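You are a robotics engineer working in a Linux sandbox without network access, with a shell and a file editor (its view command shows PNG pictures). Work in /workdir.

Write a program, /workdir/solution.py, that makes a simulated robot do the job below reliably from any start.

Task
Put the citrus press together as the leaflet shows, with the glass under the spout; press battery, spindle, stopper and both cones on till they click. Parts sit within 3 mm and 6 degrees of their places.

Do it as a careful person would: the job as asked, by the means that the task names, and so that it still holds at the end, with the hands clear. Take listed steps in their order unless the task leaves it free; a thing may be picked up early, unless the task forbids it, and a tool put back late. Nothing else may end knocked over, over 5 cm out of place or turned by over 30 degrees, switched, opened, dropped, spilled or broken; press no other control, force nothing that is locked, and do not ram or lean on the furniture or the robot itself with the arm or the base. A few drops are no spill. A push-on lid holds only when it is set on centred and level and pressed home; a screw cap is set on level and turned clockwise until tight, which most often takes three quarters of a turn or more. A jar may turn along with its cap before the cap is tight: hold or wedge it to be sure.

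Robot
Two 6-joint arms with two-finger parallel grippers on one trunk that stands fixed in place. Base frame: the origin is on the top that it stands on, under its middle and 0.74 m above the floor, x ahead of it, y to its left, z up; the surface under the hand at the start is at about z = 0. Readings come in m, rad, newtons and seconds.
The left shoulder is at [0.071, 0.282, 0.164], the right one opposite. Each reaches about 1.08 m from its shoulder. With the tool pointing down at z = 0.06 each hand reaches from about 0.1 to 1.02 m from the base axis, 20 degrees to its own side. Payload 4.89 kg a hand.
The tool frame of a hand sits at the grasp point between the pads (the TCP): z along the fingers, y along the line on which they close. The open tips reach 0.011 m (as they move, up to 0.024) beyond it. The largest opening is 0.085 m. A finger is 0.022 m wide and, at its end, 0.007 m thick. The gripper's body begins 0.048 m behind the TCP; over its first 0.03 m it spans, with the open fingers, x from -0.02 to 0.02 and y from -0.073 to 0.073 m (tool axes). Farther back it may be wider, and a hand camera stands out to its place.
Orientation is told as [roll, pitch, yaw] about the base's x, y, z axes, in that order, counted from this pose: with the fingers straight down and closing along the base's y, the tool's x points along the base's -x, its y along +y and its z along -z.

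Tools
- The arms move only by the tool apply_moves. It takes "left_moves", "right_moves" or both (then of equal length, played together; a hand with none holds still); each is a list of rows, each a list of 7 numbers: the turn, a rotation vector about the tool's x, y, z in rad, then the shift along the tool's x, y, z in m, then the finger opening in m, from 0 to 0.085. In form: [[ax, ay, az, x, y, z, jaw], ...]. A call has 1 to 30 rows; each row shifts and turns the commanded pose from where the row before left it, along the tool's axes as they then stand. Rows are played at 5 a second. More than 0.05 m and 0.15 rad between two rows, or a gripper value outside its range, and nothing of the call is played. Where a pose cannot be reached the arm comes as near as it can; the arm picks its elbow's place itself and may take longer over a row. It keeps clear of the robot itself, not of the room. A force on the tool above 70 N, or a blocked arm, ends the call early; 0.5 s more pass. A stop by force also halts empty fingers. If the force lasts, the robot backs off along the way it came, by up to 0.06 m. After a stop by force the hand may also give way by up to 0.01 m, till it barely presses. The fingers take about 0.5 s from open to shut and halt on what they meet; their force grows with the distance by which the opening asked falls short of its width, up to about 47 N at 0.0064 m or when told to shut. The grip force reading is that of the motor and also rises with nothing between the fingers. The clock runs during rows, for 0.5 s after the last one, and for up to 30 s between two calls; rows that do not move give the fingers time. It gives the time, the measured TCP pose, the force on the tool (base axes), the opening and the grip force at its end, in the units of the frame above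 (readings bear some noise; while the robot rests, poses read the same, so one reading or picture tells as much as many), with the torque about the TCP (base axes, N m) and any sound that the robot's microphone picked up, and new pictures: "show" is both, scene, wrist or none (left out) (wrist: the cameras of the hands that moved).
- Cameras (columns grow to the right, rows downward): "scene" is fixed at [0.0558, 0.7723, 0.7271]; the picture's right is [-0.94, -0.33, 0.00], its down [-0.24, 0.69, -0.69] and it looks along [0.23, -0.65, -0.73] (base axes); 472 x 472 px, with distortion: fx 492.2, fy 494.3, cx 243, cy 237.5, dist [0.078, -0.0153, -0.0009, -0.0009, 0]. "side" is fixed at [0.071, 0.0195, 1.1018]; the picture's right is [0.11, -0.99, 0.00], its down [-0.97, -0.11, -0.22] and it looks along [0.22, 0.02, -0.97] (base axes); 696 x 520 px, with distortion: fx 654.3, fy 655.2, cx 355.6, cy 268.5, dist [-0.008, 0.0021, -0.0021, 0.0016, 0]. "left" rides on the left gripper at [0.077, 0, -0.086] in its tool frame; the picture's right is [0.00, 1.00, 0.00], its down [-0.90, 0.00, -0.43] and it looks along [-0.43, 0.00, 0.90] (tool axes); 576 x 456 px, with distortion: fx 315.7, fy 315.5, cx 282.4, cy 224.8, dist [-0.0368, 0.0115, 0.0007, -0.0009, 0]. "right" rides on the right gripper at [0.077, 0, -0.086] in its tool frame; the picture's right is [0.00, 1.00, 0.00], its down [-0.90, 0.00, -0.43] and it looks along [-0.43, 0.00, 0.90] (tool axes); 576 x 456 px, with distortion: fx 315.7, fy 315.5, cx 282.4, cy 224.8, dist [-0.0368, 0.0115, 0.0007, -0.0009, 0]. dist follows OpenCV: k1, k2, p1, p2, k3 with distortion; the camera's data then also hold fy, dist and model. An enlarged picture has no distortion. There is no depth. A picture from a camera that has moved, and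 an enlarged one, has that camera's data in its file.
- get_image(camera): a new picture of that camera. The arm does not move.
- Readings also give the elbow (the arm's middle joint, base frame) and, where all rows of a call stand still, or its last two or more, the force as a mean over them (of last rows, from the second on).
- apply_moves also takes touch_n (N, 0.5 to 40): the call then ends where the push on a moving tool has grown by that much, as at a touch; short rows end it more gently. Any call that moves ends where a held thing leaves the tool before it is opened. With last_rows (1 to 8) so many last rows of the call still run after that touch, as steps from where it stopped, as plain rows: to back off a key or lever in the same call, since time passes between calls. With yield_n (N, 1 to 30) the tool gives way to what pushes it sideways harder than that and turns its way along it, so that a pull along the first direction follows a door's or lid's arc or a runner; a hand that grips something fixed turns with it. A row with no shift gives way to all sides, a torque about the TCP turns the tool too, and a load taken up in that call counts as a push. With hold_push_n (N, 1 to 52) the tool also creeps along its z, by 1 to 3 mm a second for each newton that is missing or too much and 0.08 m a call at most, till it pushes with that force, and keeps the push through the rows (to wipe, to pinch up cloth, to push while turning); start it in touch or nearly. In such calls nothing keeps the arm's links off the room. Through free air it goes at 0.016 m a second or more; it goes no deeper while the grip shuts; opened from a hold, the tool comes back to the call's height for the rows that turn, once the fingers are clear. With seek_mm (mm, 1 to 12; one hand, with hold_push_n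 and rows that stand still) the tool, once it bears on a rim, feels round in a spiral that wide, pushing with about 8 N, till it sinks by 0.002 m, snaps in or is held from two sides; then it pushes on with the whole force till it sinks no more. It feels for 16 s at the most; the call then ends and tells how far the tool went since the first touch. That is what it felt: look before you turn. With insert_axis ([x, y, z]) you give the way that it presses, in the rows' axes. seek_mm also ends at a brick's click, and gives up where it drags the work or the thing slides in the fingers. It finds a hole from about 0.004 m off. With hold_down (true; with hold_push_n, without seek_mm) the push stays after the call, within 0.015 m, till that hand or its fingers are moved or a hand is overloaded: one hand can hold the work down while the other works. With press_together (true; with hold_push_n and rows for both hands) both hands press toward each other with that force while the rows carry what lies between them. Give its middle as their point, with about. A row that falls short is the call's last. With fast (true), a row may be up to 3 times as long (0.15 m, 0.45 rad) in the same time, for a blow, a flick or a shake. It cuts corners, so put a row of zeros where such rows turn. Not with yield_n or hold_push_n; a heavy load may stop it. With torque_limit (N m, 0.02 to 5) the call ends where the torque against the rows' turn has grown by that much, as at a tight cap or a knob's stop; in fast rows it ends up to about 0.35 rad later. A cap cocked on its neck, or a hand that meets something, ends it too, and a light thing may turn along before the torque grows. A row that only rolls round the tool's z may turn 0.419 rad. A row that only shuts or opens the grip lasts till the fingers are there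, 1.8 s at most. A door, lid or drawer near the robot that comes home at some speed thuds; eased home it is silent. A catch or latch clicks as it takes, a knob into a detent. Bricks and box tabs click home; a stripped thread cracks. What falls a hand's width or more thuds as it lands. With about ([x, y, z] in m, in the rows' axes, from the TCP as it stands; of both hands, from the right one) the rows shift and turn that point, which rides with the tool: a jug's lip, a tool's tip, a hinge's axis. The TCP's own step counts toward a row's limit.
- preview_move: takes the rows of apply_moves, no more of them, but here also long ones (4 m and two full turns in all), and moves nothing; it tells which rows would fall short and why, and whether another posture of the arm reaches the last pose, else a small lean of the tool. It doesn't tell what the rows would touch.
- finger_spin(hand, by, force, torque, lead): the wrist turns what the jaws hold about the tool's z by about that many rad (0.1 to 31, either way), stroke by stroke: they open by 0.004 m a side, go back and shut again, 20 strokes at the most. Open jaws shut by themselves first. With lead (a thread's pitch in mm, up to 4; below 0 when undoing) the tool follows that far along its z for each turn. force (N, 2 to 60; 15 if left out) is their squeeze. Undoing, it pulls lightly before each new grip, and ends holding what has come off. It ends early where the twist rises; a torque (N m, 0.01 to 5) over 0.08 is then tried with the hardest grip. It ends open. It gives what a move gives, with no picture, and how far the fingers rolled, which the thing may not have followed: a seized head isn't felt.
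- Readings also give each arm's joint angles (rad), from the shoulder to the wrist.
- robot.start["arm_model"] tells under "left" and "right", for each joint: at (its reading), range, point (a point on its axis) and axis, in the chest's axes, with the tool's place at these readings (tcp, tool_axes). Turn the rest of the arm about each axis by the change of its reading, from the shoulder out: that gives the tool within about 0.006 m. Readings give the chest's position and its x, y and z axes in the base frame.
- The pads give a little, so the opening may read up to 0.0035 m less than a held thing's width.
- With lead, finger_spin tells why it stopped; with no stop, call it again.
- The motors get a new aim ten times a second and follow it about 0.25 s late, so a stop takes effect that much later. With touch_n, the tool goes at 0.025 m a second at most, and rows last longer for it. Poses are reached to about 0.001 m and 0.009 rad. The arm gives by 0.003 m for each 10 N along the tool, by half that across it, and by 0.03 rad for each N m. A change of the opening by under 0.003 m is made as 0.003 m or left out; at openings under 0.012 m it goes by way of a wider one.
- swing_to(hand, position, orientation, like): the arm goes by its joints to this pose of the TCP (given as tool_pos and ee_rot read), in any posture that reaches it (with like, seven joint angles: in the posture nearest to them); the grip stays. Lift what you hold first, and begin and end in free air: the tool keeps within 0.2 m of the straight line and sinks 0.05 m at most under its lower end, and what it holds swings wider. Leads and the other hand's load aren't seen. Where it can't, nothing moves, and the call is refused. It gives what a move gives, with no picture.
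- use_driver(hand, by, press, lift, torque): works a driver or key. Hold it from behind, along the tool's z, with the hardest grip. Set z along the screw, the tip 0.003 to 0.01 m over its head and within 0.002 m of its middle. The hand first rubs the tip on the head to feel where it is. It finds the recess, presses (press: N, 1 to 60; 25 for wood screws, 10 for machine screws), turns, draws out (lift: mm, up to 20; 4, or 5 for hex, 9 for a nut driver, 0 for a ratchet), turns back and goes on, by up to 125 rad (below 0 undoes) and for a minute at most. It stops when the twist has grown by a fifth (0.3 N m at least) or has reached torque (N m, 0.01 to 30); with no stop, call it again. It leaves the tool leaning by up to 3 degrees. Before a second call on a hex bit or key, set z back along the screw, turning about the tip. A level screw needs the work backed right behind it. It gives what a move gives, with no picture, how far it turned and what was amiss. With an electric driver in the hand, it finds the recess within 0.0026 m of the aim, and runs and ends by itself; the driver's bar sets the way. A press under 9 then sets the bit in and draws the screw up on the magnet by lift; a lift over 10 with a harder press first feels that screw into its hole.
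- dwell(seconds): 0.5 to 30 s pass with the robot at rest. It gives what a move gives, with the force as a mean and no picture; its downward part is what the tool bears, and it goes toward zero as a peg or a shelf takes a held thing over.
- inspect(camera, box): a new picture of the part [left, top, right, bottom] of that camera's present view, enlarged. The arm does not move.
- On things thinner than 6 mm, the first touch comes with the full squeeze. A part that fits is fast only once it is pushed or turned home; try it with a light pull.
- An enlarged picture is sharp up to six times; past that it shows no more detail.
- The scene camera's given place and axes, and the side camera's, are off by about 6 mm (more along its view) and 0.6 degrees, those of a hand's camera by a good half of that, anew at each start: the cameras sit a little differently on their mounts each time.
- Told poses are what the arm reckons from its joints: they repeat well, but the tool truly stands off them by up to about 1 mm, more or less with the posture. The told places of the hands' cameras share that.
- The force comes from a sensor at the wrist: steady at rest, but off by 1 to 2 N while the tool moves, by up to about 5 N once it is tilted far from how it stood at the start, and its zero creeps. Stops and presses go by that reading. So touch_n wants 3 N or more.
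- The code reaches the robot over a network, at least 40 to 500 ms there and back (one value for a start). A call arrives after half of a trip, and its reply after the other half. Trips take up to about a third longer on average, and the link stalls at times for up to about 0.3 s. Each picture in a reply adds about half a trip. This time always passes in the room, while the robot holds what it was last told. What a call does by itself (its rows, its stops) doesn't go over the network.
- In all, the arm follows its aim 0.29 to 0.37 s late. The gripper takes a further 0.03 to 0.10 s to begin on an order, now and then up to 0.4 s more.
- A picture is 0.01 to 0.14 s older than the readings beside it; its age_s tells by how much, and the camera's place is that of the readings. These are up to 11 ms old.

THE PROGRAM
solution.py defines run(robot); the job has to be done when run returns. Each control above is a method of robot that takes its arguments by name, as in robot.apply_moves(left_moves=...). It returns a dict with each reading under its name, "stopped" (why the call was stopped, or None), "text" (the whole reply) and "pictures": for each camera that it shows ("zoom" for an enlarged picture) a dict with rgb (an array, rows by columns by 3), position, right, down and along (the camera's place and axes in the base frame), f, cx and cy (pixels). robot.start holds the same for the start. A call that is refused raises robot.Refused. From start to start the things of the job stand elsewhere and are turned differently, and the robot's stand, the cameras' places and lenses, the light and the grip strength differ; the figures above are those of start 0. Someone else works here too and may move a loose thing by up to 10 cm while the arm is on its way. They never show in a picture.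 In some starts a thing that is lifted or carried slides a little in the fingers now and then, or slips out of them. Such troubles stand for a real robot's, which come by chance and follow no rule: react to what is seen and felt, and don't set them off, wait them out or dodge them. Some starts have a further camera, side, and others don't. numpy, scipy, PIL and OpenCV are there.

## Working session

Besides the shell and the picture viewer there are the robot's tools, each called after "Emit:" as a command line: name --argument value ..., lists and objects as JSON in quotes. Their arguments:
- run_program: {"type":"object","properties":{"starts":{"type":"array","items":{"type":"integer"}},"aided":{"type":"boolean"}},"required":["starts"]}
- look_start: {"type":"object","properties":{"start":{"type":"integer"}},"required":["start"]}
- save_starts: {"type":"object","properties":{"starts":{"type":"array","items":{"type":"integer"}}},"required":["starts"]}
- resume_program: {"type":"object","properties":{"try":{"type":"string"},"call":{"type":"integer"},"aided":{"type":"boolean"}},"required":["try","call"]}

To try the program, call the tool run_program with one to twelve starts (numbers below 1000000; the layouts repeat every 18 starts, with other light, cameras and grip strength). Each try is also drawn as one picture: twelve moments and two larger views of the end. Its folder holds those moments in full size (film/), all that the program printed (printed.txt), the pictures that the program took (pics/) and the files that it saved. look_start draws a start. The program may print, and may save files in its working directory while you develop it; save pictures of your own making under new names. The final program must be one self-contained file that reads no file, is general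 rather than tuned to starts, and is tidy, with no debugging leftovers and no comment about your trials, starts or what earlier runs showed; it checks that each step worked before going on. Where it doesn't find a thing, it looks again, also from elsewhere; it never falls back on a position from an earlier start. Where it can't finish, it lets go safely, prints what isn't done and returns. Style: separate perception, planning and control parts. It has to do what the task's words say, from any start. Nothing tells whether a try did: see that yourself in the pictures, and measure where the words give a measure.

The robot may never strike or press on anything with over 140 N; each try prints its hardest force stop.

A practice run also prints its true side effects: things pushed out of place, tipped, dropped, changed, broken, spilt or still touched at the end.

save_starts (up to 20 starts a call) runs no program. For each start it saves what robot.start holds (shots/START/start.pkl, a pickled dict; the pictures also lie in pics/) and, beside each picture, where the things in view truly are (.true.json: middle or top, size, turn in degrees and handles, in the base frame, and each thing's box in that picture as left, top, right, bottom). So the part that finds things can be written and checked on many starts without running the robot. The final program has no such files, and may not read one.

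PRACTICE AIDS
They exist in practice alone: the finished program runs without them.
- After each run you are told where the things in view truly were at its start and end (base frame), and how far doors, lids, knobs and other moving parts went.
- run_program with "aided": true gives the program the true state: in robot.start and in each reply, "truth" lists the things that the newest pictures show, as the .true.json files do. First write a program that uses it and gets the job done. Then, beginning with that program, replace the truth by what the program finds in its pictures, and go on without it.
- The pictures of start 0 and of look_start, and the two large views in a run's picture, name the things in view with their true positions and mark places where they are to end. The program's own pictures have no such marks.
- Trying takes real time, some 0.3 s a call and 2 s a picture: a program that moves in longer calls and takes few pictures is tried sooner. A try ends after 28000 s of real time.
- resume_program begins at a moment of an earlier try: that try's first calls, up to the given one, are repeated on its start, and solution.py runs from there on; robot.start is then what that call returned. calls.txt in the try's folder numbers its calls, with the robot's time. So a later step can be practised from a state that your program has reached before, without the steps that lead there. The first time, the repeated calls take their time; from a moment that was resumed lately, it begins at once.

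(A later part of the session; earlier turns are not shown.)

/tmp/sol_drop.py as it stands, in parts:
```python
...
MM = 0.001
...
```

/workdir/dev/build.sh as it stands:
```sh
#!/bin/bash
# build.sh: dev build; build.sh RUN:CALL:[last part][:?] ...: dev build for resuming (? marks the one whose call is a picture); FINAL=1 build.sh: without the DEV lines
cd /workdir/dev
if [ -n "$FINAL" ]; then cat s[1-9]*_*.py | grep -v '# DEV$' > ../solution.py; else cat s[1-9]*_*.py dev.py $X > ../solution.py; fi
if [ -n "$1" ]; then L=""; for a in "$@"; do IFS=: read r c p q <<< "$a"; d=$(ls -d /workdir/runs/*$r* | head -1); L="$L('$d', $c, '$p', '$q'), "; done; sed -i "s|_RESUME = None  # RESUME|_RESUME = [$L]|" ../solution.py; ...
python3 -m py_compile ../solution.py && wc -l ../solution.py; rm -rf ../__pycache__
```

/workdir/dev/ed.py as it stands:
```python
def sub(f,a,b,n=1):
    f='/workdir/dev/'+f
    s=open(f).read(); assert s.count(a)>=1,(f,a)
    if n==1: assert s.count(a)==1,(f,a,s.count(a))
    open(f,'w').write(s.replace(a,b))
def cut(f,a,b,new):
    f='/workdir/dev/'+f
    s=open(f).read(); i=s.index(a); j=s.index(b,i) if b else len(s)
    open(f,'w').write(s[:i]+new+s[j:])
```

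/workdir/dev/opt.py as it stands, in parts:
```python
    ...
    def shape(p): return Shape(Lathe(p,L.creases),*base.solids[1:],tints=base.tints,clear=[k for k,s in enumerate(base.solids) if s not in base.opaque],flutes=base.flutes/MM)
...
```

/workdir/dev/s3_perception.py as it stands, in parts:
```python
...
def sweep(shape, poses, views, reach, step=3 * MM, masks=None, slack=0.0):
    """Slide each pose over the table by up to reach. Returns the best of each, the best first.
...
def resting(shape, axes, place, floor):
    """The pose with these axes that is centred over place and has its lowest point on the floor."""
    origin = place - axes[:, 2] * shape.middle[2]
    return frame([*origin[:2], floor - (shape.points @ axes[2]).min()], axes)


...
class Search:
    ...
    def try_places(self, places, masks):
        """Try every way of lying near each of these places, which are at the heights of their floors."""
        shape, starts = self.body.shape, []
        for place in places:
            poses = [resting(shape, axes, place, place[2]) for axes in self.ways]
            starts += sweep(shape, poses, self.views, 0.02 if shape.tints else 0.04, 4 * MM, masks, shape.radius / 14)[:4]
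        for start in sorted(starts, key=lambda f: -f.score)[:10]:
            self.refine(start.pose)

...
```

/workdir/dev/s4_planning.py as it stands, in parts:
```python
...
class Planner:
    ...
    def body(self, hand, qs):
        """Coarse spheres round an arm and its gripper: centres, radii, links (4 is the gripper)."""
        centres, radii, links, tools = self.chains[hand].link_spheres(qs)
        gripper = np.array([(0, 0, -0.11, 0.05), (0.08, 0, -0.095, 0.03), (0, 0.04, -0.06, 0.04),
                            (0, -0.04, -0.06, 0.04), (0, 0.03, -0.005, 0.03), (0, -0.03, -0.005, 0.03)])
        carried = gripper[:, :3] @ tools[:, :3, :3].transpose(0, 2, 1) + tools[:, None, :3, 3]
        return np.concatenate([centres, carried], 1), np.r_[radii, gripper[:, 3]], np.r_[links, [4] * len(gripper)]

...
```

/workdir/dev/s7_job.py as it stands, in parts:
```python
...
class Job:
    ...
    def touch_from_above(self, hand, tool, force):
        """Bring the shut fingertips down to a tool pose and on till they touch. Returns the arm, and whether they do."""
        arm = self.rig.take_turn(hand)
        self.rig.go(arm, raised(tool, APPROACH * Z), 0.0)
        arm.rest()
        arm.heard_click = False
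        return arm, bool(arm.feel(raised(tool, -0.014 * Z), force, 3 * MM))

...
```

```bash
cd /workdir/runs; f(){ sed -n "/===== $2/,/===== $3/p" $1/log.txt | grep -v " @$" | grep -v " base 0" | cut -c1-150; }; f 039_start90 battery drip; f 039_start90 spindle collector; f 039_start91 sieve small; f 039_start94 battery drip;  f 039_start95 battery drip; grep -h "seated" 039*/log.txt | awk '{$1="";$2="";print}' | sort | awk '{print}' | tail -0
```

```text
   4     7 ===== battery
   9    11 pads 0.91 d[ 0.1 -0.7 -1.8] r[-0.1 -0.   0.1]
  24    33 align 0.65 d[0.  0.6 1.9] r[ 0.1 -0.1 -0.2]
  30    41 pads 0.87 d[ 2.5  1.7 -1.1] r[ 0.2  0.  -0.1]
  45    63 align 0.94 d[-2.5 -2.3  1.1] r[-0.6 -0.   0.2]
  45    63 small cone 0.70 [ 214.  -151.3    7.5] tilt 0.0 yaw 0.0
  45    63 large cone 0.76 [ 352.  -333.9    8.7] tilt 0.0 yaw -0.0
  45    63 battery 0.50 [ 237.4 -326.    18.6] tilt 90.0 yaw -81.2
  45    63 seal ring 0.58 [216.7 329.3   5.9] tilt 20.3 yaw 0.2
  45    63 stopper 0.75 [231.  206.8   7.5] tilt 0.0 yaw -0.0
  45    63 collector 0.70 [401.9 250.8   8.2] tilt 0.0 yaw 178.6
  45    63 sieve 0.68 [361.7 414.7   8. ] tilt 0.0 yaw -0.0
  45    63 drip dish 0.57 [ 242.  -260.8    8. ] tilt 0.0 yaw 0.0
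  45    63 dust cover 0.68 [ 393.  -170.3    8.6] tilt 0.0 yaw -0.0
  45    63 spindle 0.58 [373.3 162.3  19.3] tilt 96.0 yaw -165.8
  45    63 glass 0.49 [ 440.7 -305.8    8. ] tilt 0.0 yaw -0.0
  51   102 close look 0.69 [ 237.9 -326.    18.4] tilt 90.0 yaw -81.9 d[ 0.5  0.1 -0.2] r[-0.   0.  -0.2]
  51   102 plan right 9.2 w40 open 55 tilt 40/40 rest [ 432.6 -447.4   10. ] tilt 90.0 yaw -130.0
  55   130 pre-grasp 0.80 d[ 0.  -0.5 -0.3] r[-0.   0.   0.1]
  62   140 in hand 0.56 68 d[-0.3  0.1  0.1] r[0.  0.2 0.1]
  64   144 down at [0.49 0.59 0.28] force [0.7 2.2 0.6]
  73   158 close look 0.71 [ 433.5 -446.8   10.2] tilt 90.0 yaw -135.4 d[ 0.3  0.  -0. ] r[ 0. -0.  0.]
  73   158 plan right 4.4 w40 open 55 tilt 30/60 rest [ 330. -470.    0.] tilt 0.0 yaw 0.0
  77   168 pre-grasp 0.72 d[ 0.1  0.8 -0.2] r[0.  0.  0.2]
  84   180 in hand 0.26 70 d[-0.1  0.2  0.3] r[-0.1  0.3  0.2]
  86   184 down at [-0.12 -0.05 -0.79] force [2.3 1.9 0.5]
  95   199 settled 0.59 [ 329.7 -470.1   -0.1] tilt 0.0 yaw 179.6
  95   199 close look 0.62 [ 329.7 -470.1   -0.1] tilt 0.0 yaw 179.6 d[ 0.  -0.1  0.6] r[ 0.  -0.2 -0.2]
  95   199 plan right 0.8 w40 open 55 tilt 10/10 seat
  99   207 pre-grasp 0.55 d[ 0.5  0.3 -0.1] r[-0.  -0.   0.1]
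 104   216 SETBACK stopped in row 5 (right hand): the held thing left the tool; the commanded pose is now the measured one 
 114   229 search 0.60 [ 412.4 -495.1    9.6] tilt 90.0 yaw -81.4
 120   247 close look 0.65 [ 412.7 -495.4    9.9] tilt 90.0 yaw -80.5 d[ 0.2 -0.3  0.3] r[ 0.  -0.   0.1]
 120   247 plan right 5.1 w40 open 55 tilt 0/0 rest [ 298. -470.   10.] tilt 90.0 yaw 0.0
 124   259 pre-grasp 0.67 d[-0.1 -0.2 -0.1] r[-0.  -0.   0.1]
 131   270 in hand 0.66 76 d[0.  0.1 1.9] r[-0.1 -1.4  0.2]
 133   274 down at [-0.11  0.51  0.5 ] force [-0.8  0.1 -0.5]
 142   289 close look 0.63 [ 296.9 -469.1   10. ] tilt 90.0 yaw -0.2 d[-1.1  0.2 -0.3] r[0.2 0.2 0. ]
 142   289 plan right 3.8 w40 open 55 tilt 30/60 rest [ 330. -470.    0.] tilt 0.0 yaw 0.0
 147   304 pre-grasp 0.70 d[-0.5 -0.3 -0.2] r[ 0. -0.  0.]
 154   317 in hand 0.49 74 d[14.8 -0.6  9.3] r[-0.4 18.6 -0.3]
 154   317 SETBACK it has slid in the fingers 
 154   317 new plan right 1.5 w40 open 55 tilt 30/42 rest [ 330. -470.   -0.] tilt 0.0 yaw 180.0
 157   322 in hand 0.55 74 d[ 0.1 -0.1 -0.1] r[-0.   0.2  0. ]
 159   326 down at [-0.4  -0.35  5.49] force [1.2 1.8 0.2]
 168   341 settled 0.23 [ 334.4 -469.9    0.6] tilt 0.0 yaw 179.7
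 168   341 close look 0.65 [ 344.4 -470.1   10.1] tilt 90.0 yaw 179.9 d[14.5  0.3  4.7] r[  0.  -89.7  -0.3]
 168   341 plan right 5.2 w40 open 55 tilt 10/10 rest [ 378. -470.   10.] tilt 90.0 yaw 0.0
 172   367 pre-grasp 0.64 d[-0.2  0.1 -0.2] r[-0.  0.  0.]
 179   380 in hand 0.90 74 d[-0.1  0.4  0.4] r[0.1 0.2 0.3]
 181   385 down at [ 1.24 -0.3  -0.31] force [-1.4 -0.3  1.7]
 190   400 settled 0.53 [ 378.7 -470.2   10.1] tilt 90.0 yaw 0.1
 190   400 close look 0.65 [ 378.7 -470.2   10.1] tilt 90.0 yaw 0.1 d[-0.4  0.1  0.2] r[ 0.1 -0.2 -0.2]
 190   400 plan right 3.8 w40 open 55 tilt 30/60 rest [ 330. -470.    0.] tilt 0.0 yaw 0.0
 195   415 pre-grasp 0.73 d[-0.9  0.1 -0.1] r[ 0.  0. -0.]
 202   429 in hand 0.31 70 d[0.2 0.2 0.5] r[-0.1  0.3  0.1]
 204   433 down at [ 0.05  0.16 -0.88] force [1.5 2.4 0.2]
 213   448 settled 0.59 [ 329.9 -470.    -0.4] tilt 0.0 yaw -180.0
 213   448 close look 0.62 [ 329.9 -470.    -0.4] tilt 0.0 yaw -180.0 d[-0.1 -0.3  0.5] r[-0.1 -0.1  0. ]
 213   448 plan right 0.9 w40 open 55 tilt 10/10 seat
 217   454 pre-grasp 0.83 d[-0.6  0.4 -0.2] r[ 0. -0.  0.]
 224   468 in hand 0.92 68 d[ 1.  -0.1  4.2] r[-0.3  0.8  0.1]
 226   470 SETBACK it has slid in the fingers 
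 226   470 new plan right 0.5 w40 open 55 tilt 10/11 seat
 229   472 in hand 0.91 68 d[-0.1  0.   0.1] r[-0.  -0.1 -0. ]
 232   476 in hand 0.90 68 d[ 0.1 -0.1  0.1] r[ 0.   0.3 -0.1]
 234   480 touch at [0.38 0.08 8.53] force [-1.1  1.7 -4. ]
 235   483 press 15 at [ 0.68 -0.12 -1.17] force [-1.4 -0.9  2.3] True
 237   486 ===== drip dish
 300   585 ===== spindle
 307   608 close look 0.67 [373.9 162.3  20.4] tilt 96.0 yaw -165.7 d[0.6 0.  1.1] r[-0.  -0.  -0.1]
 307   608 plan left 9.2 w10 open 15 tilt 26/70 seat
 311   620 pre-grasp 0.71 d[-0.1  0.1 -0.1] r[-0.   0.   0.2]
 316   628 SETBACK stopped in row 6 (left hand): the held thing left the tool; the commanded pose is now the measured one 
 326   644 search 0.53 [410.  128.6  11.8] tilt 96.0 yaw 77.8
 333   672 close look 0.70 [409.8 128.8  11.8] tilt 96.0 yaw 77.5 d[-0.1  0.2  0. ] r[ 0.  -0.   0.2]
 333   672 plan right 11.5 w10 open 25 tilt 14/14 rest [ 330.  -500.8   11.3] tilt 96.0 yaw -0.0
 337   689 pre-grasp 0.64 d[ 0.   0.2 -0.1] r[ 0.   0.  -0.3]
 344   702 in hand 0.69 39 d[-5.1 -0.4  3.2] r[-0.1 -4.8  0.5]
 344   702 SETBACK it has slid in the fingers 
 344   702 new plan right 8.6 w10 open 25 tilt 14/19 rest [ 330.  -500.8   11.3] tilt 96.0 yaw -90.0
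 347   711 in hand 0.68 42 d[-0.2  0.   0.4] r[ 0.   0.5 -0. ]
 349   715 down at [-0.13  0.13 -5.05] force [-1.3 -0.1  0.4]
 358   735 close look 0.69 [ 325.5 -498.    11.7] tilt 96.0 yaw -89.0 d[-4.2  2.6  5.5] r[-0.1 -0.4 -2.1]
 358   735 plan right 11.7 w10 open 25 tilt 14/14 rest [ 330.  -500.8   11.3] tilt 96.0 yaw -0.0
 362   750 pre-grasp 0.54 d[ 0.3  0.1 -0.1] r[-0.   0.   0.7]
 369   759 in hand 0.53 51 d[-0.9 -0.4  0.8] r[-0.1  0.6  0.3]
 371   763 down at [ 0.12 -0.29 -0.41] force [-1.1 -0.7  0.5]
 380   785 close look 0.71 [ 329.8 -501.    12.7] tilt 96.0 yaw -84.9 d[-0.5  0.1  1.8] r[0.  0.  0.1]
 380   785 plan left 8.0 w10 open 25 tilt 26/70 seat
 384   798 pre-grasp 0.59 d[ 0.1  0.5 -0.1] r[-0.  -0.   0.1]
 391   812 in hand 0.68 64 d[0.1 0.1 0.2] r[ 0.   0.1 -0.1]
 394   816 in hand 0.72 65 d[-0.1 -0.   0.1] r[ 0.   0.2 -0.1]
 396   820 touch at [ 0.01 -0.07  0.89] force [-1.  -2.8  2.4]
 397   821 press 15 at [ 0.11  0.23 -0.51] force [-2.4 -2.4 -3. ] True
 399   824 ===== seal ring
 410   844 settled 0.63 [216.5 328.9   6.7] tilt 19.8 yaw 0.2
 410   844 close look 0.89 [216.5 328.9   6.7] tilt 19.8 yaw 0.2 d[-0.1 -0.4  0.8] r[0.2 0.5 0. ]
 410   844 plan right 6.9 w7 open 21 tilt 22/42 seat
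 414   849 pre-grasp 0.66 d[-0.2  0.   0. ] r[-0.  -0.   0.1]
 421   860 in hand 0.64 51 d[-1.1 -0.4 -3.6] r[  5.    7.6 -10. ]
 423   862 SETBACK it has slid in the fingers 
 423   862 new plan right 10.0 w7 open 21 tilt 22/50 seat
 426   864 in hand 0.59 51 d[ 0.1  0.  -0. ] r[ 0.   0.1 -0. ]
 429   868 in hand 0.64 56 d[-0.   0.  -0.1] r[ 0.3 -0.2 -0.3]
 431   871 touch at [ 0.72 -0.15 19.08] force [ 1.9 -0.8 -2.7]
 432   876 seek at [ 1.82 -2.45 -8.72] False
 452   907 seated 0.69 [-0.   0.5 99.1] tilt 0.8 yaw -0.0
 452   907 ===== glass
 460   923 seated 0.69 [100.    1.5  15.5] tilt 0.1 yaw -0.0
 460   923 ===== collector
 322   601 ===== sieve
 329   613 close look 0.74 [352.1 405.4   8.4] tilt 0.0 yaw 0.0 d[-0.2  0.8  0.2] r[ 0. -0. -0.]
 329   613 plan left 0.6 w3 open 20 tilt 0/0 seat
 333   621 pre-grasp 0.75 d[ 0.4 -0.  -0.1] r[-0.  0. -0.]
 340   632 in hand 0.62 217 d[ 0.  -0.4  0.6] r[ 0.1 -0.2  0. ]
 340   632 collector 0.61 78 d[-1.2  1.1  0.1] r[0.  0.  1.2]
 343   635 in hand 0.66 217 d[ 0. -0. -0.] r[0. 0. 0.]
 343   635 collector 0.61 113 d[-1.2  0.9  0.1] r[-0.   0.   0.8]
 345   639 touch at [ 0.2  -0.3  -0.38] force [ 0.2 -0.2  1.9]
 354   652 seated 0.64 [ -2.3  -1.9 119.7] tilt 0.1 yaw -0.0
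 354   652 SETBACK it sits askew 
 360   661 close look 0.71 [348.   39.6 120.2] tilt 0.0 yaw -167.4 d[ 0.   0.2 -0.2] r[ 0.1 -0.1 -0. ]
 360   661 plan left 0.6 w3 open 20 tilt 0/0 seat
 364   669 pre-grasp 0.73 d[ 0.4 -0.2  0.1] r[-0. -0.  0.]
 371   678 in hand 0.61 231 d[0.3 0.9 0.9] r[-0.8 -0.1  0. ]
 371   678 collector 0.64 77 d[0.9 1.3 0.2] r[-0.   0.   1.3]
 374   681 in hand 0.64 232 d[ 0. -0.  0.] r[ 0.1  0.  -0. ]
 374   681 collector 0.64 120 d[0.7 1.2 0. ] r[0.  0.  1.3]
 376   685 touch at [-0.06  0.23 -0.21] force [1.2 0.2 1.5]
 377   686 straighten [-1.22 -1.45  0.  ] to [ 0.72  0.05 -0.11]
 386   699 seated 0.67 [ -0.5   0.3 119.5] tilt 0.1 yaw -0.0
 386   699 ===== small cone
   4     7 ===== battery
   9    12 pads 0.86 d[-3.7  0.5 -0.6] r[-0.1  0.   0.1]
  24    38 align 0.65 d[ 3.7 -1.3  0.7] r[ 0.  -0.  -0.6]
  30    48 pads 0.89 d[-0.8  4.   1.4] r[ 0.2  0.  -0.2]
  45    75 align 0.56 d[ 1.1 -3.6 -1.1] r[-0.3 -0.2  0.6]
  45    75 small cone 0.77 [ 229.4 -304.     7.7] tilt 0.0 yaw -0.0
  45    75 large cone 0.75 [ 315.4 -392.     6.9] tilt 0.0 yaw -0.0
  45    75 battery 0.61 [ 290.5 -448.3   16.8] tilt 90.0 yaw -128.9
  45    75 seal ring 0.60 [159.5 294.7   5.7] tilt 18.9 yaw 0.1
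  45    75 stopper 0.77 [243.1 251.9   8.3] tilt 0.0 yaw -0.0
  45    75 collector 0.77 [348.  152.1   8.4] tilt 0.0 yaw -179.9
  45    75 sieve 0.65 [403.9 306.2   7.4] tilt 0.0 yaw -0.0
  45    75 drip dish 0.66 [ 218.2 -401.9    6.8] tilt 0.0 yaw 0.0
  45    75 dust cover 0.65 [ 335.4 -288.2    8.4] tilt 0.0 yaw 0.0
  45    75 spindle 0.37 [470.9  53.4  14. ] tilt 96.0 yaw 45.9
  45    75 glass 0.45 [ 416.4 -462.3    7.3] tilt 17.3 yaw 0.1
  51   112 close look 0.75 [ 290.3 -448.5   18. ] tilt 90.0 yaw -129.1 d[-0.2 -0.2  1.3] r[ 0.  0. -0.]
  51   112 plan right 8.0 w40 open 55 tilt 30/30 rest [ 492.6 -372.6   10. ] tilt 90.0 yaw -75.8
  55   124 pre-grasp 0.74 d[ 0.3  0.1 -0.1] r[-0. -0. -0.]
  60   134 SETBACK stopped in row 6 (right hand): the held thing left the tool; the commanded pose is now the measured one 
  71   156 search 0.53 [ 365.7 -422.4   18. ] tilt 90.0 yaw -159.1
  77   174 close look 0.76 [ 365.4 -422.4   18.1] tilt 90.0 yaw -159.4 d[-0.3 -0.1  0. ] r[-0. -0.  0.]
  77   174 drag ('right', '[ 337.9 -436.3   60.4] tilt 180.0 yaw -135.0', array([ -6.95, -39.39,   0.  ]))
  84   195 SETBACK there is no way to take it as it lay 
  94   212 search 0.63 [ 358.6 -460.3   18.1] tilt 90.0 yaw -159.5
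 100   228 close look 0.69 [ 358.5 -460.7   18.3] tilt 90.0 yaw -159.8 d[-0.  -0.5  0.2] r[ 0.   0.  -0.2]
 100   228 plan right 8.0 w40 open 55 tilt 10/10 rest [ 492.6 -372.6   10. ] tilt 90.0 yaw -77.6
 104   242 pre-grasp 0.71 d[-0.   0.4 -0.2] r[0.  0.  0.1]
 111   254 in hand 0.91 70 d[-0.4 -0.3  0.6] r[-0.1  0.4  0.3]
 113   259 down at [-0.15 -0.33 -0.19] force [0.6 0.5 0.3]
 122   276 close look 0.61 [ 492.2 -372.8   10. ] tilt 90.0 yaw 134.6 d[-0.2  0.2  0.2] r[ 0.   0.1 -0.2]
 122   276 plan right 5.3 w40 open 55 tilt 40/50 seat
 126   284 pre-grasp 0.69 d[-0.   0.1 -0.2] r[0. 0. 0.]
 134   303 in hand 0.89 73 d[-0.  -0.1  0.1] r[-0.   0.4  0. ]
 137   308 in hand 0.87 75 d[ 0.4 -0.  -0.2] r[ 0.   1.1 -0.1]
 139   312 touch at [ 0.24 -0.06  9.42] force [-1.6  1.9 -6.3]
 140   315 press 15 at [ 0.24  0.04 -0.28] force [-2.5  0.9  1.1] True
 142   318 ===== drip dish
   4     9 ===== battery
   9    13 pads 0.92 d[-3.1 -0.1 -0.9] r[-0.1  0.   0.1]
  24    37 align 0.65 d[3.2 0.6 1.1] r[ 0.3 -0.1  0. ]
  30    45 pads 0.92 d[3.2 1.1 1.3] r[ 0.1 -0.  -0. ]
  45    69 align 0.71 d[-3.5 -1.3 -1.6] r[-0.2  0.2  0. ]
  45    69 small cone 0.68 [ 219.1 -315.7    7. ] tilt 0.0 yaw 0.0
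  45    69 large cone 0.74 [ 344.  -485.7    6.9] tilt 0.0 yaw 0.0
  45    69 battery 0.59 [ 219.4 -538.1   16.1] tilt 90.0 yaw 3.8
  45    69 seal ring 0.76 [445.9 -15.6   1.5] tilt 0.0 yaw -0.0
  45    69 stopper 0.73 [206.9  24.9   1.1] tilt 0.0 yaw 0.0
  45    69 collector 0.80 [397.3 101.3   9.2] tilt 0.0 yaw 179.9
  45    69 sieve 0.72 [407.5 255.    7.9] tilt 0.0 yaw -0.0
  45    69 drip dish 0.67 [ 242.  -453.3    7.5] tilt 0.0 yaw -0.0
  45    69 dust cover 0.69 [ 401.9 -359.8    8. ] tilt 0.0 yaw 0.0
  45    69 spindle 0.35 [232.4 274.1  22.7] tilt 103.4 yaw 44.6
  45    69 glass 0.47 [ 451.7 -536.3    8. ] tilt 0.0 yaw 0.0
  51   103 close look 0.69 [ 219.9 -537.5   17.7] tilt 90.0 yaw 3.8 d[0.5 0.6 1.6] r[-0.   0.   0.1]
  51   103 plan right 3.6 w40 open 55 tilt 40/50 seat
  55   111 pre-grasp 0.67 d[-0.1  0.3 -0.3] r[ 0.  -0.  -0.2]
  62   125 in hand 0.66 76 d[-0.9  0.2  5.5] r[ 0.4 -3.4  0.2]
  64   128 SETBACK it has slid in the fingers 
  64   128 new plan right 2.0 w40 open 55 tilt 40/47 seat
  67   130 in hand 0.73 76 d[ 0.  0. -0.] r[-0.1  0.2 -0.2]
  70   134 in hand 0.65 79 d[ 0.9 -0.2  1.1] r[1.1 4.9 0.3]
  72   137 SETBACK it has slid in the fingers 
  72   137 new plan right 1.7 w40 open 55 tilt 40/52 rest [ 430. -230.   -0.] tilt 0.0 yaw -90.0
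  76   151 in hand 0.68 87 d[-0.5  0.1  0.3] r[-0.3 -1.4  0. ]
  78   156 down at [-0.31  0.03 -1.1 ] force [-0.4 -0.6  1.2]
  87   170 settled 0.40 [ 429.4 -228.5   -0.4] tilt 0.0 yaw -89.2
  87   170 close look 0.43 [ 429.4 -228.5   -0.4] tilt 0.0 yaw -89.2 d[0.1 1.8 0.6] r[ 0.3 -0.3  0.9]
  87   170 plan right 0.6 w40 open 55 tilt 10/10 seat
  91   181 pre-grasp 0.40 d[-0.  -0.6 -0.2] r[0.  0.  0.1]
  98   192 in hand 0.85 66 d[ 0.  -0.   0.5] r[-0.1 -0.1  0.1]
 101   197 in hand 0.42 43 d[-0.3  0.   0.2] r[ 0.  -0.2 -0.1]
 103   200 touch at [-0.35  0.09 28.04] force [ 1.1 -0.1  1.6]
 104   201 firmer at [-0.15 -0.01 28.04] force [0.5 0.  2.1]
 105   207 seek at [ 1.15 -0.01 -0.66] True
 107   210 ===== drip dish
```

```bash
cd /workdir/dev; python3 - <<'E'
from ed import *
sub('s3_perception.py','''        shape, starts = self.body.shape, []
        for place in places:
            poses = [resting(shape, axes, place, place[2]) for axes in self.ways]
            starts += sweep(shape, poses, self.views, 0.02 if shape.tints else 0.04, 4 * MM, masks, shape.radius / 14)[:4]
''','''        shape, starts = self.body.shape, []
        reach = 0.02 if shape.tints else 0.04
        for place in places:
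            poses = [resting(shape, axes, place, place[2]) for axes in self.ways]
            starts += sweep(shape, poses, self.views, reach, 4 * MM, masks, shape.radius / 14)[:4]
''')
sub('s7_job.py','"""Bring the shut fingertips down to a tool pose and on till they touch. Returns the arm, and whether they do."""','"""Lower the shut fingertips through a tool pose till they touch. Returns the arm, and whether they do."""')
E
./build.sh; awk 'length>120' s[1-9]_*.py | grep -v "# DEV"
```

```text
2592 ../solution.py
```

Emit:
run_program --starts '[96,97,98,99,100,101,102,103,104,105,106,107]'

```text
start 96: the program ran to its end; ended at 930 s after 453 calls; force stops 0; side effects: none; picture: runs/040_start96/film.png
truly, at the start (base frame, m): citrus press base middle [0.289, 0.02, 0.053], turned 157.0 degrees; drip dish middle [0.211, -0.3, 0.014], turned -163.0 degrees; juice glass middle [0.396, -0.386, 0.044], turned -47.0 degrees; seal ring middle [0.211, 0.224, 0.01], turned 0.0 degrees; juice collector middle [0.381, 0.291, 0.025], turned -176.0 degrees; pulp sieve middle [0.297, 0.415, 0.022], turned -176.0 degrees; dust cover middle [0.402, -0.191, 0.039], turned -90.0 degrees; battery middle [0.21, -0.193, 0.017], turned -180.0 degrees; drive spindle middle [0.283, 0.315, 0.016], turned 32.0 degrees; spout stopper middle [0.388, 0.156, 0.012], turned -3.0 degrees; small cone middle [0.225, -0.394, 0.027], turned -93.0 degrees; large cone middle [0.304, -0.301, 0.032], turned 174.0 degrees; citrus press leaflet middle [0.598, 0.1, 0.133], turned -87.0 degrees; citrus press parts board middle [0.34, -0.277, 0.004], turned -90.0 degrees; citrus press parts board middle [0.336, 0.343, 0.011], turned -86.0 degrees
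truly, at the end (base frame, m): citrus press base middle [0.289, 0.02, 0.053], turned 157.0 degrees; drip dish middle [0.216, 0.05, 0.019], turned 83.0 degrees; juice glass middle [0.216, 0.05, 0.051], turned -20.0 degrees; juice collector middle [0.294, 0.018, 0.117], turned 158.0 degrees; pulp sieve middle [0.309, 0.011, 0.134], turned -126.0 degrees; dust cover middle [0.308, 0.012, 0.168], turned -62.0 degrees; battery middle [0.379, -0.018, 0.047], turned -23.0 degrees; drive spindle middle [0.309, 0.012, 0.119], turned 34.0 degrees; spout stopper middle [0.235, 0.042, 0.115], turned -33.0 degrees; small cone middle [0.309, 0.012, 0.145], turned 62.0 degrees; large cone middle [0.309, 0.012, 0.153], turned -168.0 degrees
sieve: stopped in row 1 (left hand): the held thing left the tool; the commanded pose is now the 
The press is put together.

start 97: the program ran to its end; ended at 870 s after 440 calls; force stops 0; side effects: none; picture: runs/040_start97/film.png
truly, at the start (base frame, m): citrus press base middle [0.32, -0.08, 0.053], turned -163.0 degrees; drip dish middle [0.256, -0.364, 0.015], turned -54.0 degrees; juice glass middle [0.454, -0.49, 0.044], turned 15.0 degrees; seal ring middle [0.217, 0.148, 0.013], turned 92.0 degrees; juice collector middle [0.378, 0.14, 0.025], turned 179.0 degrees; pulp sieve middle [0.383, 0.279, 0.022], turned -91.0 degrees; dust cover middle [0.402, -0.291, 0.039], turned -90.0 degrees; battery middle [0.224, -0.283, 0.018], turned -133.0 degrees; drive spindle middle [0.226, 0.225, 0.016], turned 16.0 degrees; spout stopper middle [0.28, 0.309, 0.02], turned -56.0 degrees; small cone middle [0.298, -0.245, 0.027], turned -115.0 degrees; large cone middle [0.365, -0.392, 0.032], turned -90.0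 degrees; citrus press leaflet middle [0.626, -0.139, 0.133], turned -91.0 degrees; citrus press parts board middle [0.337, 0.195, 0.011], turned -91.0 degrees; citrus press parts board middle [0.34, -0.377, 0.004], turned -90.0 degrees
truly, at the end (base frame, m): citrus press base middle [0.32, -0.08, 0.053], turned -163.0 degrees; drip dish middle [0.244, -0.103, 0.019], turned 120.0 degrees; juice glass middle [0.244, -0.102, 0.051], turned 83.0 degrees; seal ring middle [0.34, -0.075, 0.105], turned 28.0 degrees; juice collector middle [0.324, -0.079, 0.117], turned -163.0 degrees; pulp sieve middle [0.34, -0.075, 0.134], turned -132.0 degrees; dust cover middle [0.34, -0.076, 0.168], turned -56.0 degrees; battery middle [0.413, -0.053, 0.047], turned 16.0 degrees; drive spindle middle [0.34, -0.074, 0.119], turned 34.0 degrees; spout stopper middle [0.263, -0.097, 0.115], turned -65.0 degrees; small cone middle [0.34, -0.074, 0.145], turned -103.0 degrees; large cone middle [0.34, -0.074, 0.153], turned -44.0 degrees
The press is put together.

start 98: the program ran to its end; ended at 827 s after 422 calls; force stops 0; side effects: none; picture: runs/040_start98/film.png
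truly, at the start (base frame, m): citrus press base middle [0.311, 0.065, 0.053], turned -90.0 degrees; drip dish middle [0.268, -0.252, 0.015], turned -90.0 degrees; juice glass middle [0.462, -0.337, 0.044], turned 169.0 degrees; seal ring middle [0.234, 0.41, 0.013], turned 98.0 degrees; juice collector middle [0.378, 0.302, 0.025], turned 179.0 degrees; pulp sieve middle [0.446, 0.465, 0.022], turned 143.0 degrees; dust cover middle [0.402, -0.141, 0.039], turned -90.0 degrees; battery middle [0.221, -0.337, 0.018], turned -143.0 degrees; drive spindle middle [0.246, 0.479, 0.016], turned -87.0 degrees; spout stopper middle [0.431, 0.178, 0.012], turned -124.0 degrees; small cone middle [0.222, -0.144, 0.027], turned -110.0 degrees; large cone middle [0.365, -0.242, 0.032], turned -90.0 degrees; citrus press leaflet middle [0.59, -0.007, 0.133], turned -89.0 degrees; citrus press parts board middle [0.34, -0.227, 0.004], turned -90.0 degrees
truly, at the end (base frame, m): citrus press base middle [0.311, 0.065, 0.053], turned -90.0 degrees; drip dish middle [0.311, -0.014, 0.019], turned 134.0 degrees; juice glass middle [0.311, -0.014, 0.051], turned -120.0 degrees; seal ring middle [0.311, 0.086, 0.105], turned 92.0 degrees; juice collector middle [0.31, 0.069, 0.117], turned -90.0 degrees; pulp sieve middle [0.311, 0.086, 0.134], turned 74.0 degrees; dust cover middle [0.311, 0.086, 0.168], turned -78.0 degrees; battery middle [0.311, 0.162, 0.047], turned 90.0 degrees; drive spindle middle [0.311, 0.086, 0.119], turned 33.0 degrees; spout stopper middle [0.31, 0.006, 0.115], turned 121.0 degrees; small cone middle [0.311, 0.086, 0.145], turned -106.0 degrees; large cone middle [0.311, 0.086, 0.153], turned -58.0 degrees
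The press is put together.

start 99: the program ran to its end; ended at 974 s after 494 calls; force stops 0; side effects: none; picture: runs/040_start99/film.png
truly, at the start (base frame, m): citrus press base middle [0.313, -0.097, 0.053], turned -172.0 degrees; drip dish middle [0.213, -0.377, 0.014], turned 117.0 degrees; juice glass middle [0.449, -0.419, 0.044], turned 32.0 degrees; seal ring middle [0.288, 0.322, 0.013], turned -110.0 degrees; juice collector middle [0.377, 0.154, 0.025], turned 178.0 degrees; pulp sieve middle [0.454, 0.291, 0.022], turned -106.0 degrees; dust cover middle [0.405, -0.271, 0.039], turned -92.0 degrees; battery middle [0.285, -0.453, 0.018], turned -109.0 degrees; drive spindle middle [0.36, 0.317, 0.016], turned 139.0 degrees; spout stopper middle [0.424, 0.025, 0.012], turned 123.0 degrees; small cone middle [0.305, -0.269, 0.027], turned -178.0 degrees; large cone middle [0.365, -0.371, 0.032], turned -92.0 degrees; citrus press parts board middle [0.338, 0.211, 0.011], turned -92.0 degrees; citrus press leaflet middle [0.607, -0.057, 0.133], turned -90.0 degrees; citrus press parts board middle [0.341, -0.355, 0.004], turned -92.0 degrees
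truly, at the end (base frame, m): citrus press base middle [0.313, -0.097, 0.053], turned -172.0 degrees; drip dish middle [0.235, -0.109, 0.019], turned -41.0 degrees; juice glass middle [0.234, -0.109, 0.051], turned 89.0 degrees; seal ring middle [0.334, -0.094, 0.105], turned -135.0 degrees; juice collector middle [0.317, -0.098, 0.117], turned -170.0 degrees; pulp sieve middle [0.333, -0.096, 0.134], turned -153.0 degrees; dust cover middle [0.333, -0.095, 0.168], turned -65.0 degrees; battery middle [0.409, -0.083, 0.047], turned 9.0 degrees; drive spindle middle [0.334, -0.094, 0.119], turned -42.0 degrees; spout stopper middle [0.255, -0.109, 0.115], turned 111.0 degrees; small cone middle [0.334, -0.094, 0.145], turned -148.0 degrees; large cone middle [0.334, -0.094, 0.153], turned -38.0 degrees
sieve: there is no free way for the arm
The press is put together.

start 100: the program ran to its end; ended at 849 s after 435 calls; force stops 0; side effects: none; picture: runs/040_start100/film.png
truly, at the start (base frame, m): citrus press base middle [0.361, -0.078, 0.053], turned -98.0 degrees; drip dish middle [0.206, -0.437, 0.013], turned -110.0 degrees; juice glass middle [0.455, -0.426, 0.044], turned -176.0 degrees; seal ring middle [0.228, 0.274, 0.013], turned 58.0 degrees; juice collector middle [0.371, 0.166, 0.025], turned 176.0 degrees; pulp sieve middle [0.462, 0.304, 0.022], turned -167.0 degrees; dust cover middle [0.403, -0.275, 0.039], turned -93.0 degrees; battery middle [0.378, -0.488, 0.018], turned 112.0 degrees; drive spindle middle [0.307, 0.299, 0.016], turned -51.0 degrees; spout stopper middle [0.243, 0.042, 0.012], turned -123.0 degrees; small cone middle [0.262, -0.318, 0.027], turned -27.0 degrees; large cone middle [0.365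, -0.392, 0.032], turned -90.0 degrees; citrus press leaflet middle [0.613, -0.042, 0.133], turned -86.0 degrees; citrus press parts board middle [0.334, 0.224, 0.011], turned -94.0 degrees; citrus press parts board middle [0.34, -0.377, 0.004], turned -90.0 degrees
truly, at the end (base frame, m): citrus press base middle [0.361, -0.078, 0.053], turned -98.0 degrees; drip dish middle [0.35, -0.156, 0.019], turned 174.0 degrees; juice glass middle [0.351, -0.156, 0.051], turned -98.0 degrees; seal ring middle [0.364, -0.057, 0.105], turned 25.0 degrees; juice collector middle [0.362, -0.073, 0.117], turned -98.0 degrees; pulp sieve middle [0.364, -0.057, 0.134], turned 137.0 degrees; dust cover middle [0.364, -0.056, 0.168], turned -62.0 degrees; battery middle [0.374, 0.019, 0.047], turned 82.0 degrees; drive spindle middle [0.364, -0.057, 0.119], turned 25.0 degrees; spout stopper middle [0.354, -0.136, 0.115], turned -125.0 degrees; small cone middle [0.364, -0.057, 0.145], turned -24.0 degrees; large cone middle [0.364, -0.057, 0.153], turned -25.0 degrees
The press is put together.

start 101: the program ran to its end; ended at 816 s after 450 calls; force stops 0; side effects: none; picture: runs/040_start101/film.png
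truly, at the start (base frame, m): citrus press base middle [0.297, -0.076, 0.053], turned 158.0 degrees; drip dish middle [0.243, -0.37, 0.015], turned -127.0 degrees; juice glass middle [0.455, -0.466, 0.044], turned 130.0 degrees; seal ring middle [0.243, 0.276, 0.013], turned 138.0 degrees; juice collector middle [0.38, 0.15, 0.025], turned -179.0 degrees; pulp sieve middle [0.4, 0.305, 0.022], turned -108.0 degrees; dust cover middle [0.402, -0.291, 0.039], turned -90.0 degrees; battery middle [0.27, -0.489, 0.04], turned -90.0 degrees; drive spindle middle [0.298, 0.243, 0.016], turned 23.0 degrees; spout stopper middle [0.257, 0.062, 0.02], turned -90.0 degrees; small cone middle [0.305, -0.242, 0.027], turned 92.0 degrees; large cone middle [0.204, -0.265, 0.03], turned -136.0 degrees; citrus press parts board middle [0.338, 0.204, 0.011], turned -89.0 degrees; citrus press leaflet middle [0.587, -0.107, 0.133], turned -91.0 degrees; citrus press parts board middle [0.34, -0.377, 0.004], turned -90.0 degrees
truly, at the end (base frame, m): citrus press base middle [0.297, -0.076, 0.053], turned 158.0 degrees; drip dish middle [0.224, -0.046, 0.019], turned 1.0 degrees; juice glass middle [0.224, -0.046, 0.051], turned 169.0 degrees; seal ring middle [0.317, -0.084, 0.105], turned 109.0 degrees; juice collector middle [0.301, -0.078, 0.117], turned 156.0 degrees; pulp sieve middle [0.317, -0.085, 0.134], turned -156.0 degrees; dust cover middle [0.316, -0.085, 0.168], turned -53.0 degrees; battery middle [0.387, -0.113, 0.047], turned -22.0 degrees; drive spindle middle [0.317, -0.084, 0.119], turned -6.0 degrees; spout stopper middle [0.243, -0.052, 0.115], turned -152.0 degrees; small cone middle [0.317, -0.084, 0.145], turned 121.0 degrees; large cone middle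 [0.317, -0.084, 0.153], turned -140.0 degrees
drip dish: stopped in row 3 (left hand): the held thing left the tool; the commanded pose is now the 
sieve: stopped in row 3 (left hand): the held thing left the tool; the commanded pose is now the 
The press is put together.

start 102: the program ran to its end; ended at 920 s after 481 calls; force stops 0; side effects: none; picture: runs/040_start102/film.png
truly, at the start (base frame, m): citrus press base middle [0.322, 0.004, 0.053], turned 15.0 degrees; drip dish middle [0.243, -0.271, 0.015], turned -90.0 degrees; juice glass middle [0.442, -0.341, 0.044], turned 95.0 degrees; seal ring middle [0.207, 0.288, 0.01], turned 104.0 degrees; juice collector middle [0.38, 0.254, 0.025], turned 179.0 degrees; pulp sieve middle [0.37, 0.423, 0.022], turned -59.0 degrees; dust cover middle [0.396, -0.193, 0.039], turned -87.0 degrees; battery middle [0.343, -0.361, 0.018], turned -139.0 degrees; drive spindle middle [0.213, 0.184, 0.014], turned -163.0 degrees; spout stopper middle [0.225, 0.13, 0.012], turned 13.0 degrees; small cone middle [0.262, -0.188, 0.027], turned -87.0 degrees; large cone middle [0.365, -0.296, 0.032], turned -87.0 degrees; citrus press leaflet middle [0.611, 0.116, 0.133], turned -94.0 degrees; citrus press parts board middle [0.339, 0.31, 0.011], turned -91.0 degrees; citrus press parts board middle [0.339, -0.282, 0.004], turned -87.0 degrees
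truly, at the end (base frame, m): citrus press base middle [0.322, 0.004, 0.053], turned 15.0 degrees; drip dish middle [0.398, 0.025, 0.019], turned -84.0 degrees; juice glass middle [0.398, 0.025, 0.051], turned 149.0 degrees; seal ring middle [0.302, -0.001, 0.105], turned 80.0 degrees; juice collector middle [0.317, 0.003, 0.117], turned 14.0 degrees; pulp sieve middle [0.301, -0.001, 0.134], turned -123.0 degrees; dust cover middle [0.301, -0.001, 0.168], turned -63.0 degrees; battery middle [0.229, -0.021, 0.047], turned -164.0 degrees; drive spindle middle [0.302, -0.001, 0.119], turned -38.0 degrees; spout stopper middle [0.378, 0.019, 0.115], turned 27.0 degrees; small cone middle [0.302, -0.001, 0.145], turned -57.0 degrees; large cone middle [0.302, -0.001, 0.153], turned -30.0 degrees
battery: the fingers don't get to it
The press is put together.

start 103: the program ran to its end; ended at 1009 s after 516 calls; force stops 0; side effects: none; picture: runs/040_start103/film.png
truly, at the start (base frame, m): citrus press base middle [0.239, -0.085, 0.053], turned -107.0 degrees; drip dish middle [0.299, -0.488, 0.015], turned -111.0 degrees; juice glass middle [0.392, -0.419, 0.044], turned 168.0 degrees; seal ring middle [0.161, 0.253, 0.011], turned 6.0 degrees; juice collector middle [0.335, 0.161, 0.025], turned -179.0 degrees; pulp sieve middle [0.318, 0.32, 0.022], turned -16.0 degrees; dust cover middle [0.339, -0.297, 0.039], turned -90.0 degrees; battery middle [0.191, -0.463, 0.018], turned -148.0 degrees; drive spindle middle [0.22, 0.174, 0.016], turned 169.0 degrees; spout stopper middle [0.128, 0.298, 0.012], turned 102.0 degrees; small cone middle [0.225, -0.305, 0.027], turned 105.0 degrees; large cone middle [0.301, -0.398,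 0.032], turned -90.0 degrees; citrus press leaflet middle [0.571, -0.106, 0.133], turned -88.0 degrees; citrus press parts board middle [0.293, 0.215, 0.011], turned -89.0 degrees
truly, at the end (base frame, m): citrus press base middle [0.239, -0.085, 0.053], turned -107.0 degrees; drip dish middle [0.217, -0.161, 0.019], turned -169.0 degrees; juice glass middle [0.215, -0.161, 0.051], turned -125.0 degrees; seal ring middle [0.245, -0.065, 0.105], turned -14.0 degrees; juice collector middle [0.24, -0.081, 0.117], turned -105.0 degrees; pulp sieve middle [0.245, -0.065, 0.134], turned -82.0 degrees; dust cover middle [0.245, -0.064, 0.168], turned -50.0 degrees; battery middle [0.267, 0.008, 0.047], turned 73.0 degrees; drive spindle middle [0.245, -0.065, 0.119], turned 17.0 degrees; spout stopper middle [0.223, -0.142, 0.115], turned 138.0 degrees; small cone middle [0.245, -0.065, 0.145], turned -151.0 degrees; large cone middle [0.245, -0.065, 0.153], turned -69.0 degrees
seal ring: it has slid in the fingers
seal ring: it has slid in the fingers
The press is put together.

start 104: the program ran to its end; ended at 920 s after 502 calls; force stops 0; side effects: none; picture: runs/040_start104/film.png
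truly, at the start (base frame, m): citrus press base middle [0.327, -0.117, 0.053], turned -178.0 degrees; drip dish middle [0.217, -0.404, 0.015], turned 89.0 degrees; juice glass middle [0.295, -0.479, 0.044], turned 83.0 degrees; seal ring middle [0.219, 0.238, 0.013], turned 27.0 degrees; juice collector middle [0.38, 0.129, 0.025], turned -178.0 degrees; pulp sieve middle [0.378, 0.297, 0.022], turned -88.0 degrees; dust cover middle [0.402, -0.291, 0.039], turned -90.0 degrees; battery middle [0.295, -0.289, 0.018], turned 58.0 degrees; drive spindle middle [0.223, 0.115, 0.016], turned -77.0 degrees; spout stopper middle [0.42, 0.029, 0.012], turned -83.0 degrees; small cone middle [0.209, -0.272, 0.025], turned -63.0 degrees; large cone middle [0.365, -0.392, 0.032], turned -90.0 degrees; citrus press leaflet middle [0.613, -0.004, 0.133], turned -91.0 degrees; citrus press parts board middle [0.34, -0.377, 0.004], turned -90.0 degrees; citrus press parts board middle [0.336, 0.211, 0.011], turned -88.0 degrees
truly, at the end (base frame, m): citrus press base middle [0.327, -0.117, 0.053], turned -178.0 degrees; drip dish middle [0.249, -0.12, 0.019], turned -111.0 degrees; juice glass middle [0.248, -0.12, 0.051], turned 141.0 degrees; seal ring middle [0.348, -0.117, 0.105], turned 2.0 degrees; juice collector middle [0.332, -0.117, 0.117], turned -178.0 degrees; pulp sieve middle [0.348, -0.117, 0.134], turned -124.0 degrees; dust cover middle [0.349, -0.117, 0.168], turned -60.0 degrees; battery middle [0.425, -0.114, 0.047], turned 2.0 degrees; drive spindle middle [0.348, -0.116, 0.119], turned -54.0 degrees; spout stopper middle [0.269, -0.119, 0.115], turned -92.0 degrees; small cone middle [0.348, -0.116, 0.145], turned -161.0 degrees; large cone middle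 [0.348, -0.116, 0.153], turned -26.0 degrees
battery: it has slid in the fingers
spindle: stopped in row 3 (right hand): the held thing left the tool; the commanded pose is now the
spindle: it has slid in the fingers
large cone: stopped in row 3 (right hand): the held thing left the tool; the commanded pose is now the
The press is put together.

start 105: the program ran to its end; ended at 943 s after 460 calls; force stops 0; side effects: none; picture: runs/040_start105/film.png
truly, at the start (base frame, m): citrus press base middle [0.309, -0.087, 0.053], turned 94.0 degrees; drip dish middle [0.218, -0.386, 0.015], turned -59.0 degrees; juice glass middle [0.435, -0.485, 0.044], turned 142.0 degrees; seal ring middle [0.212, 0.157, 0.012], turned -112.0 degrees; juice collector middle [0.382, 0.152, 0.025], turned 180.0 degrees; pulp sieve middle [0.344, 0.289, 0.022], turned 92.0 degrees; dust cover middle [0.392, -0.295, 0.039], turned -87.0 degrees; battery middle [0.326, -0.486, 0.018], turned -99.0 degrees; drive spindle middle [0.307, 0.042, 0.008], turned -73.0 degrees; spout stopper middle [0.428, 0.308, 0.02], turned -17.0 degrees; small cone middle [0.214, -0.289, 0.027], turned 66.0 degrees; large cone middle [0.361, -0.398, 0.032], turned -87.0 degrees; citrus press leaflet middle [0.603, -0.041, 0.133], turned -87.0 degrees; citrus press parts board middle [0.335, -0.385, 0.004], turned -87.0 degrees; citrus press parts board middle [0.34, 0.207, 0.011], turned -90.0 degrees
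truly, at the end (base frame, m): citrus press base middle [0.309, -0.087, 0.053], turned 94.0 degrees; drip dish middle [0.302, -0.009, 0.019], turned 59.0 degrees; juice glass middle [0.303, -0.008, 0.051], turned -128.0 degrees; seal ring middle [0.31, -0.109, 0.105], turned -138.0 degrees; juice collector middle [0.309, -0.093, 0.117], turned 94.0 degrees; pulp sieve middle [0.309, -0.109, 0.134], turned 49.0 degrees; dust cover middle [0.309, -0.109, 0.168], turned -54.0 degrees; battery middle [0.316, -0.184, 0.047], turned -85.0 degrees; drive spindle middle [0.31, -0.108, 0.119], turned -153.0 degrees; spout stopper middle [0.305, -0.03, 0.115], turned -57.0 degrees; small cone middle [0.31, -0.108, 0.145], turned -177.0 degrees; large cone middle [0.31, -0.108, 0.153], turned -41.0 degrees
spindle: the fingers don't get to it
spindle: the fingers don't get to it
The press is put together.

start 106: the program ran to its end; ended at 790 s after 420 calls; force stops 0; side effects: none; picture: runs/040_start106/film.png
truly, at the start (base frame, m): citrus press base middle [0.321, -0.064, 0.053], turned 173.0 degrees; drip dish middle [0.239, -0.425, 0.015], turned -35.0 degrees; juice glass middle [0.455, -0.463, 0.044], turned -7.0 degrees; seal ring middle [0.251, 0.312, 0.013], turned 11.0 degrees; juice collector middle [0.379, 0.151, 0.025], turned -178.0 degrees; pulp sieve middle [0.43, 0.291, 0.022], turned -178.0 degrees; dust cover middle [0.404, -0.281, 0.039], turned -92.0 degrees; battery middle [0.343, -0.452, 0.018], turned -125.0 degrees; drive spindle middle [0.35, 0.07, 0.016], turned 146.0 degrees; spout stopper middle [0.236, 0.13, 0.02], turned -117.0 degrees; small cone middle [0.299, -0.237, 0.027], turned 133.0 degrees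; large cone middle [0.364, -0.381, 0.032], turned -92.0 degrees; citrus press leaflet middle [0.593, -0.117, 0.133], turned -90.0 degrees; citrus press parts board middle [0.336, 0.205, 0.011], turned -88.0 degrees; citrus press parts board middle [0.339, -0.365, 0.004], turned -92.0 degrees
truly, at the end (base frame, m): citrus press base middle [0.321, -0.064, 0.053], turned 173.0 degrees; drip dish middle [0.244, -0.055, 0.019], turned 86.0 degrees; juice glass middle [0.242, -0.054, 0.051], turned 43.0 degrees; seal ring middle [0.342, -0.067, 0.105], turned -19.0 degrees; juice collector middle [0.325, -0.066, 0.117], turned 174.0 degrees; pulp sieve middle [0.341, -0.069, 0.134], turned 133.0 degrees; dust cover middle [0.342, -0.068, 0.168], turned -62.0 degrees; battery middle [0.418, -0.076, 0.047], turned -7.0 degrees; drive spindle middle [0.342, -0.067, 0.119], turned -60.0 degrees; spout stopper middle [0.262, -0.06, 0.115], turned -130.0 degrees; small cone middle [0.342, -0.067, 0.145], turned 162.0 degrees; large cone middle [0.342, -0.067, 0.153], turned -37.0 degrees
The press is put together.

start 107: the program ran to its end; ended at 924 s after 475 calls; force stops 0; side effects: none; picture: runs/040_start107/film.png
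truly, at the start (base frame, m): citrus press base middle [0.318, 0.02, 0.053], turned -86.0 degrees; drip dish middle [0.211, -0.311, 0.015], turned 3.0 degrees; juice glass middle [0.423, -0.373, 0.044], turned -143.0 degrees; seal ring middle [0.258, 0.262, 0.013], turned -90.0 degrees; juice collector middle [0.382, 0.252, 0.025], turned 180.0 degrees; pulp sieve middle [0.399, 0.41, 0.022], turned -86.0 degrees; dust cover middle [0.39, -0.189, 0.039], turned -89.0 degrees; battery middle [0.346, -0.384, 0.018], turned -116.0 degrees; drive spindle middle [0.295, 0.354, 0.016], turned -99.0 degrees; spout stopper middle [0.452, 0.153, 0.012], turned -38.0 degrees; small cone middle [0.233, -0.169, 0.027], turned -116.0 degrees; large cone middle [0.355, -0.291, 0.032], turned -89.0 degrees; citrus press leaflet middle [0.603, 0.048, 0.133], turned -88.0 degrees; citrus press parts board middle [0.34, 0.307, 0.011], turned -90.0 degrees; citrus press parts board middle [0.33, -0.277, 0.004], turned -89.0 degrees
truly, at the end (base frame, m): citrus press base middle [0.318, 0.02, 0.053], turned -86.0 degrees; drip dish middle [0.324, -0.059, 0.019], turned -65.0 degrees; juice glass middle [0.323, -0.059, 0.051], turned -62.0 degrees; seal ring middle [0.317, 0.041, 0.105], turned -123.0 degrees; juice collector middle [0.319, 0.026, 0.117], turned -85.0 degrees; pulp sieve middle [0.318, 0.042, 0.134], turned -140.0 degrees; dust cover middle [0.317, 0.041, 0.168], turned -51.0 degrees; battery middle [0.311, 0.117, 0.047], turned 94.0 degrees; drive spindle middle [0.317, 0.041, 0.119], turned -31.0 degrees; spout stopper middle [0.325, -0.038, 0.115], turned -74.0 degrees; small cone middle [0.317, 0.041, 0.145], turned -89.0 degrees; large cone middle [0.317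, 0.041, 0.153], turned -26.0 degrees
battery: it has slid in the fingers
drip dish: stopped in row 10 (right hand): the held thing left the tool; the commanded pose is now th
drip dish: stopped in row 3 (left hand): the held thing left the tool; the commanded pose is now the 
The press is put together.
```

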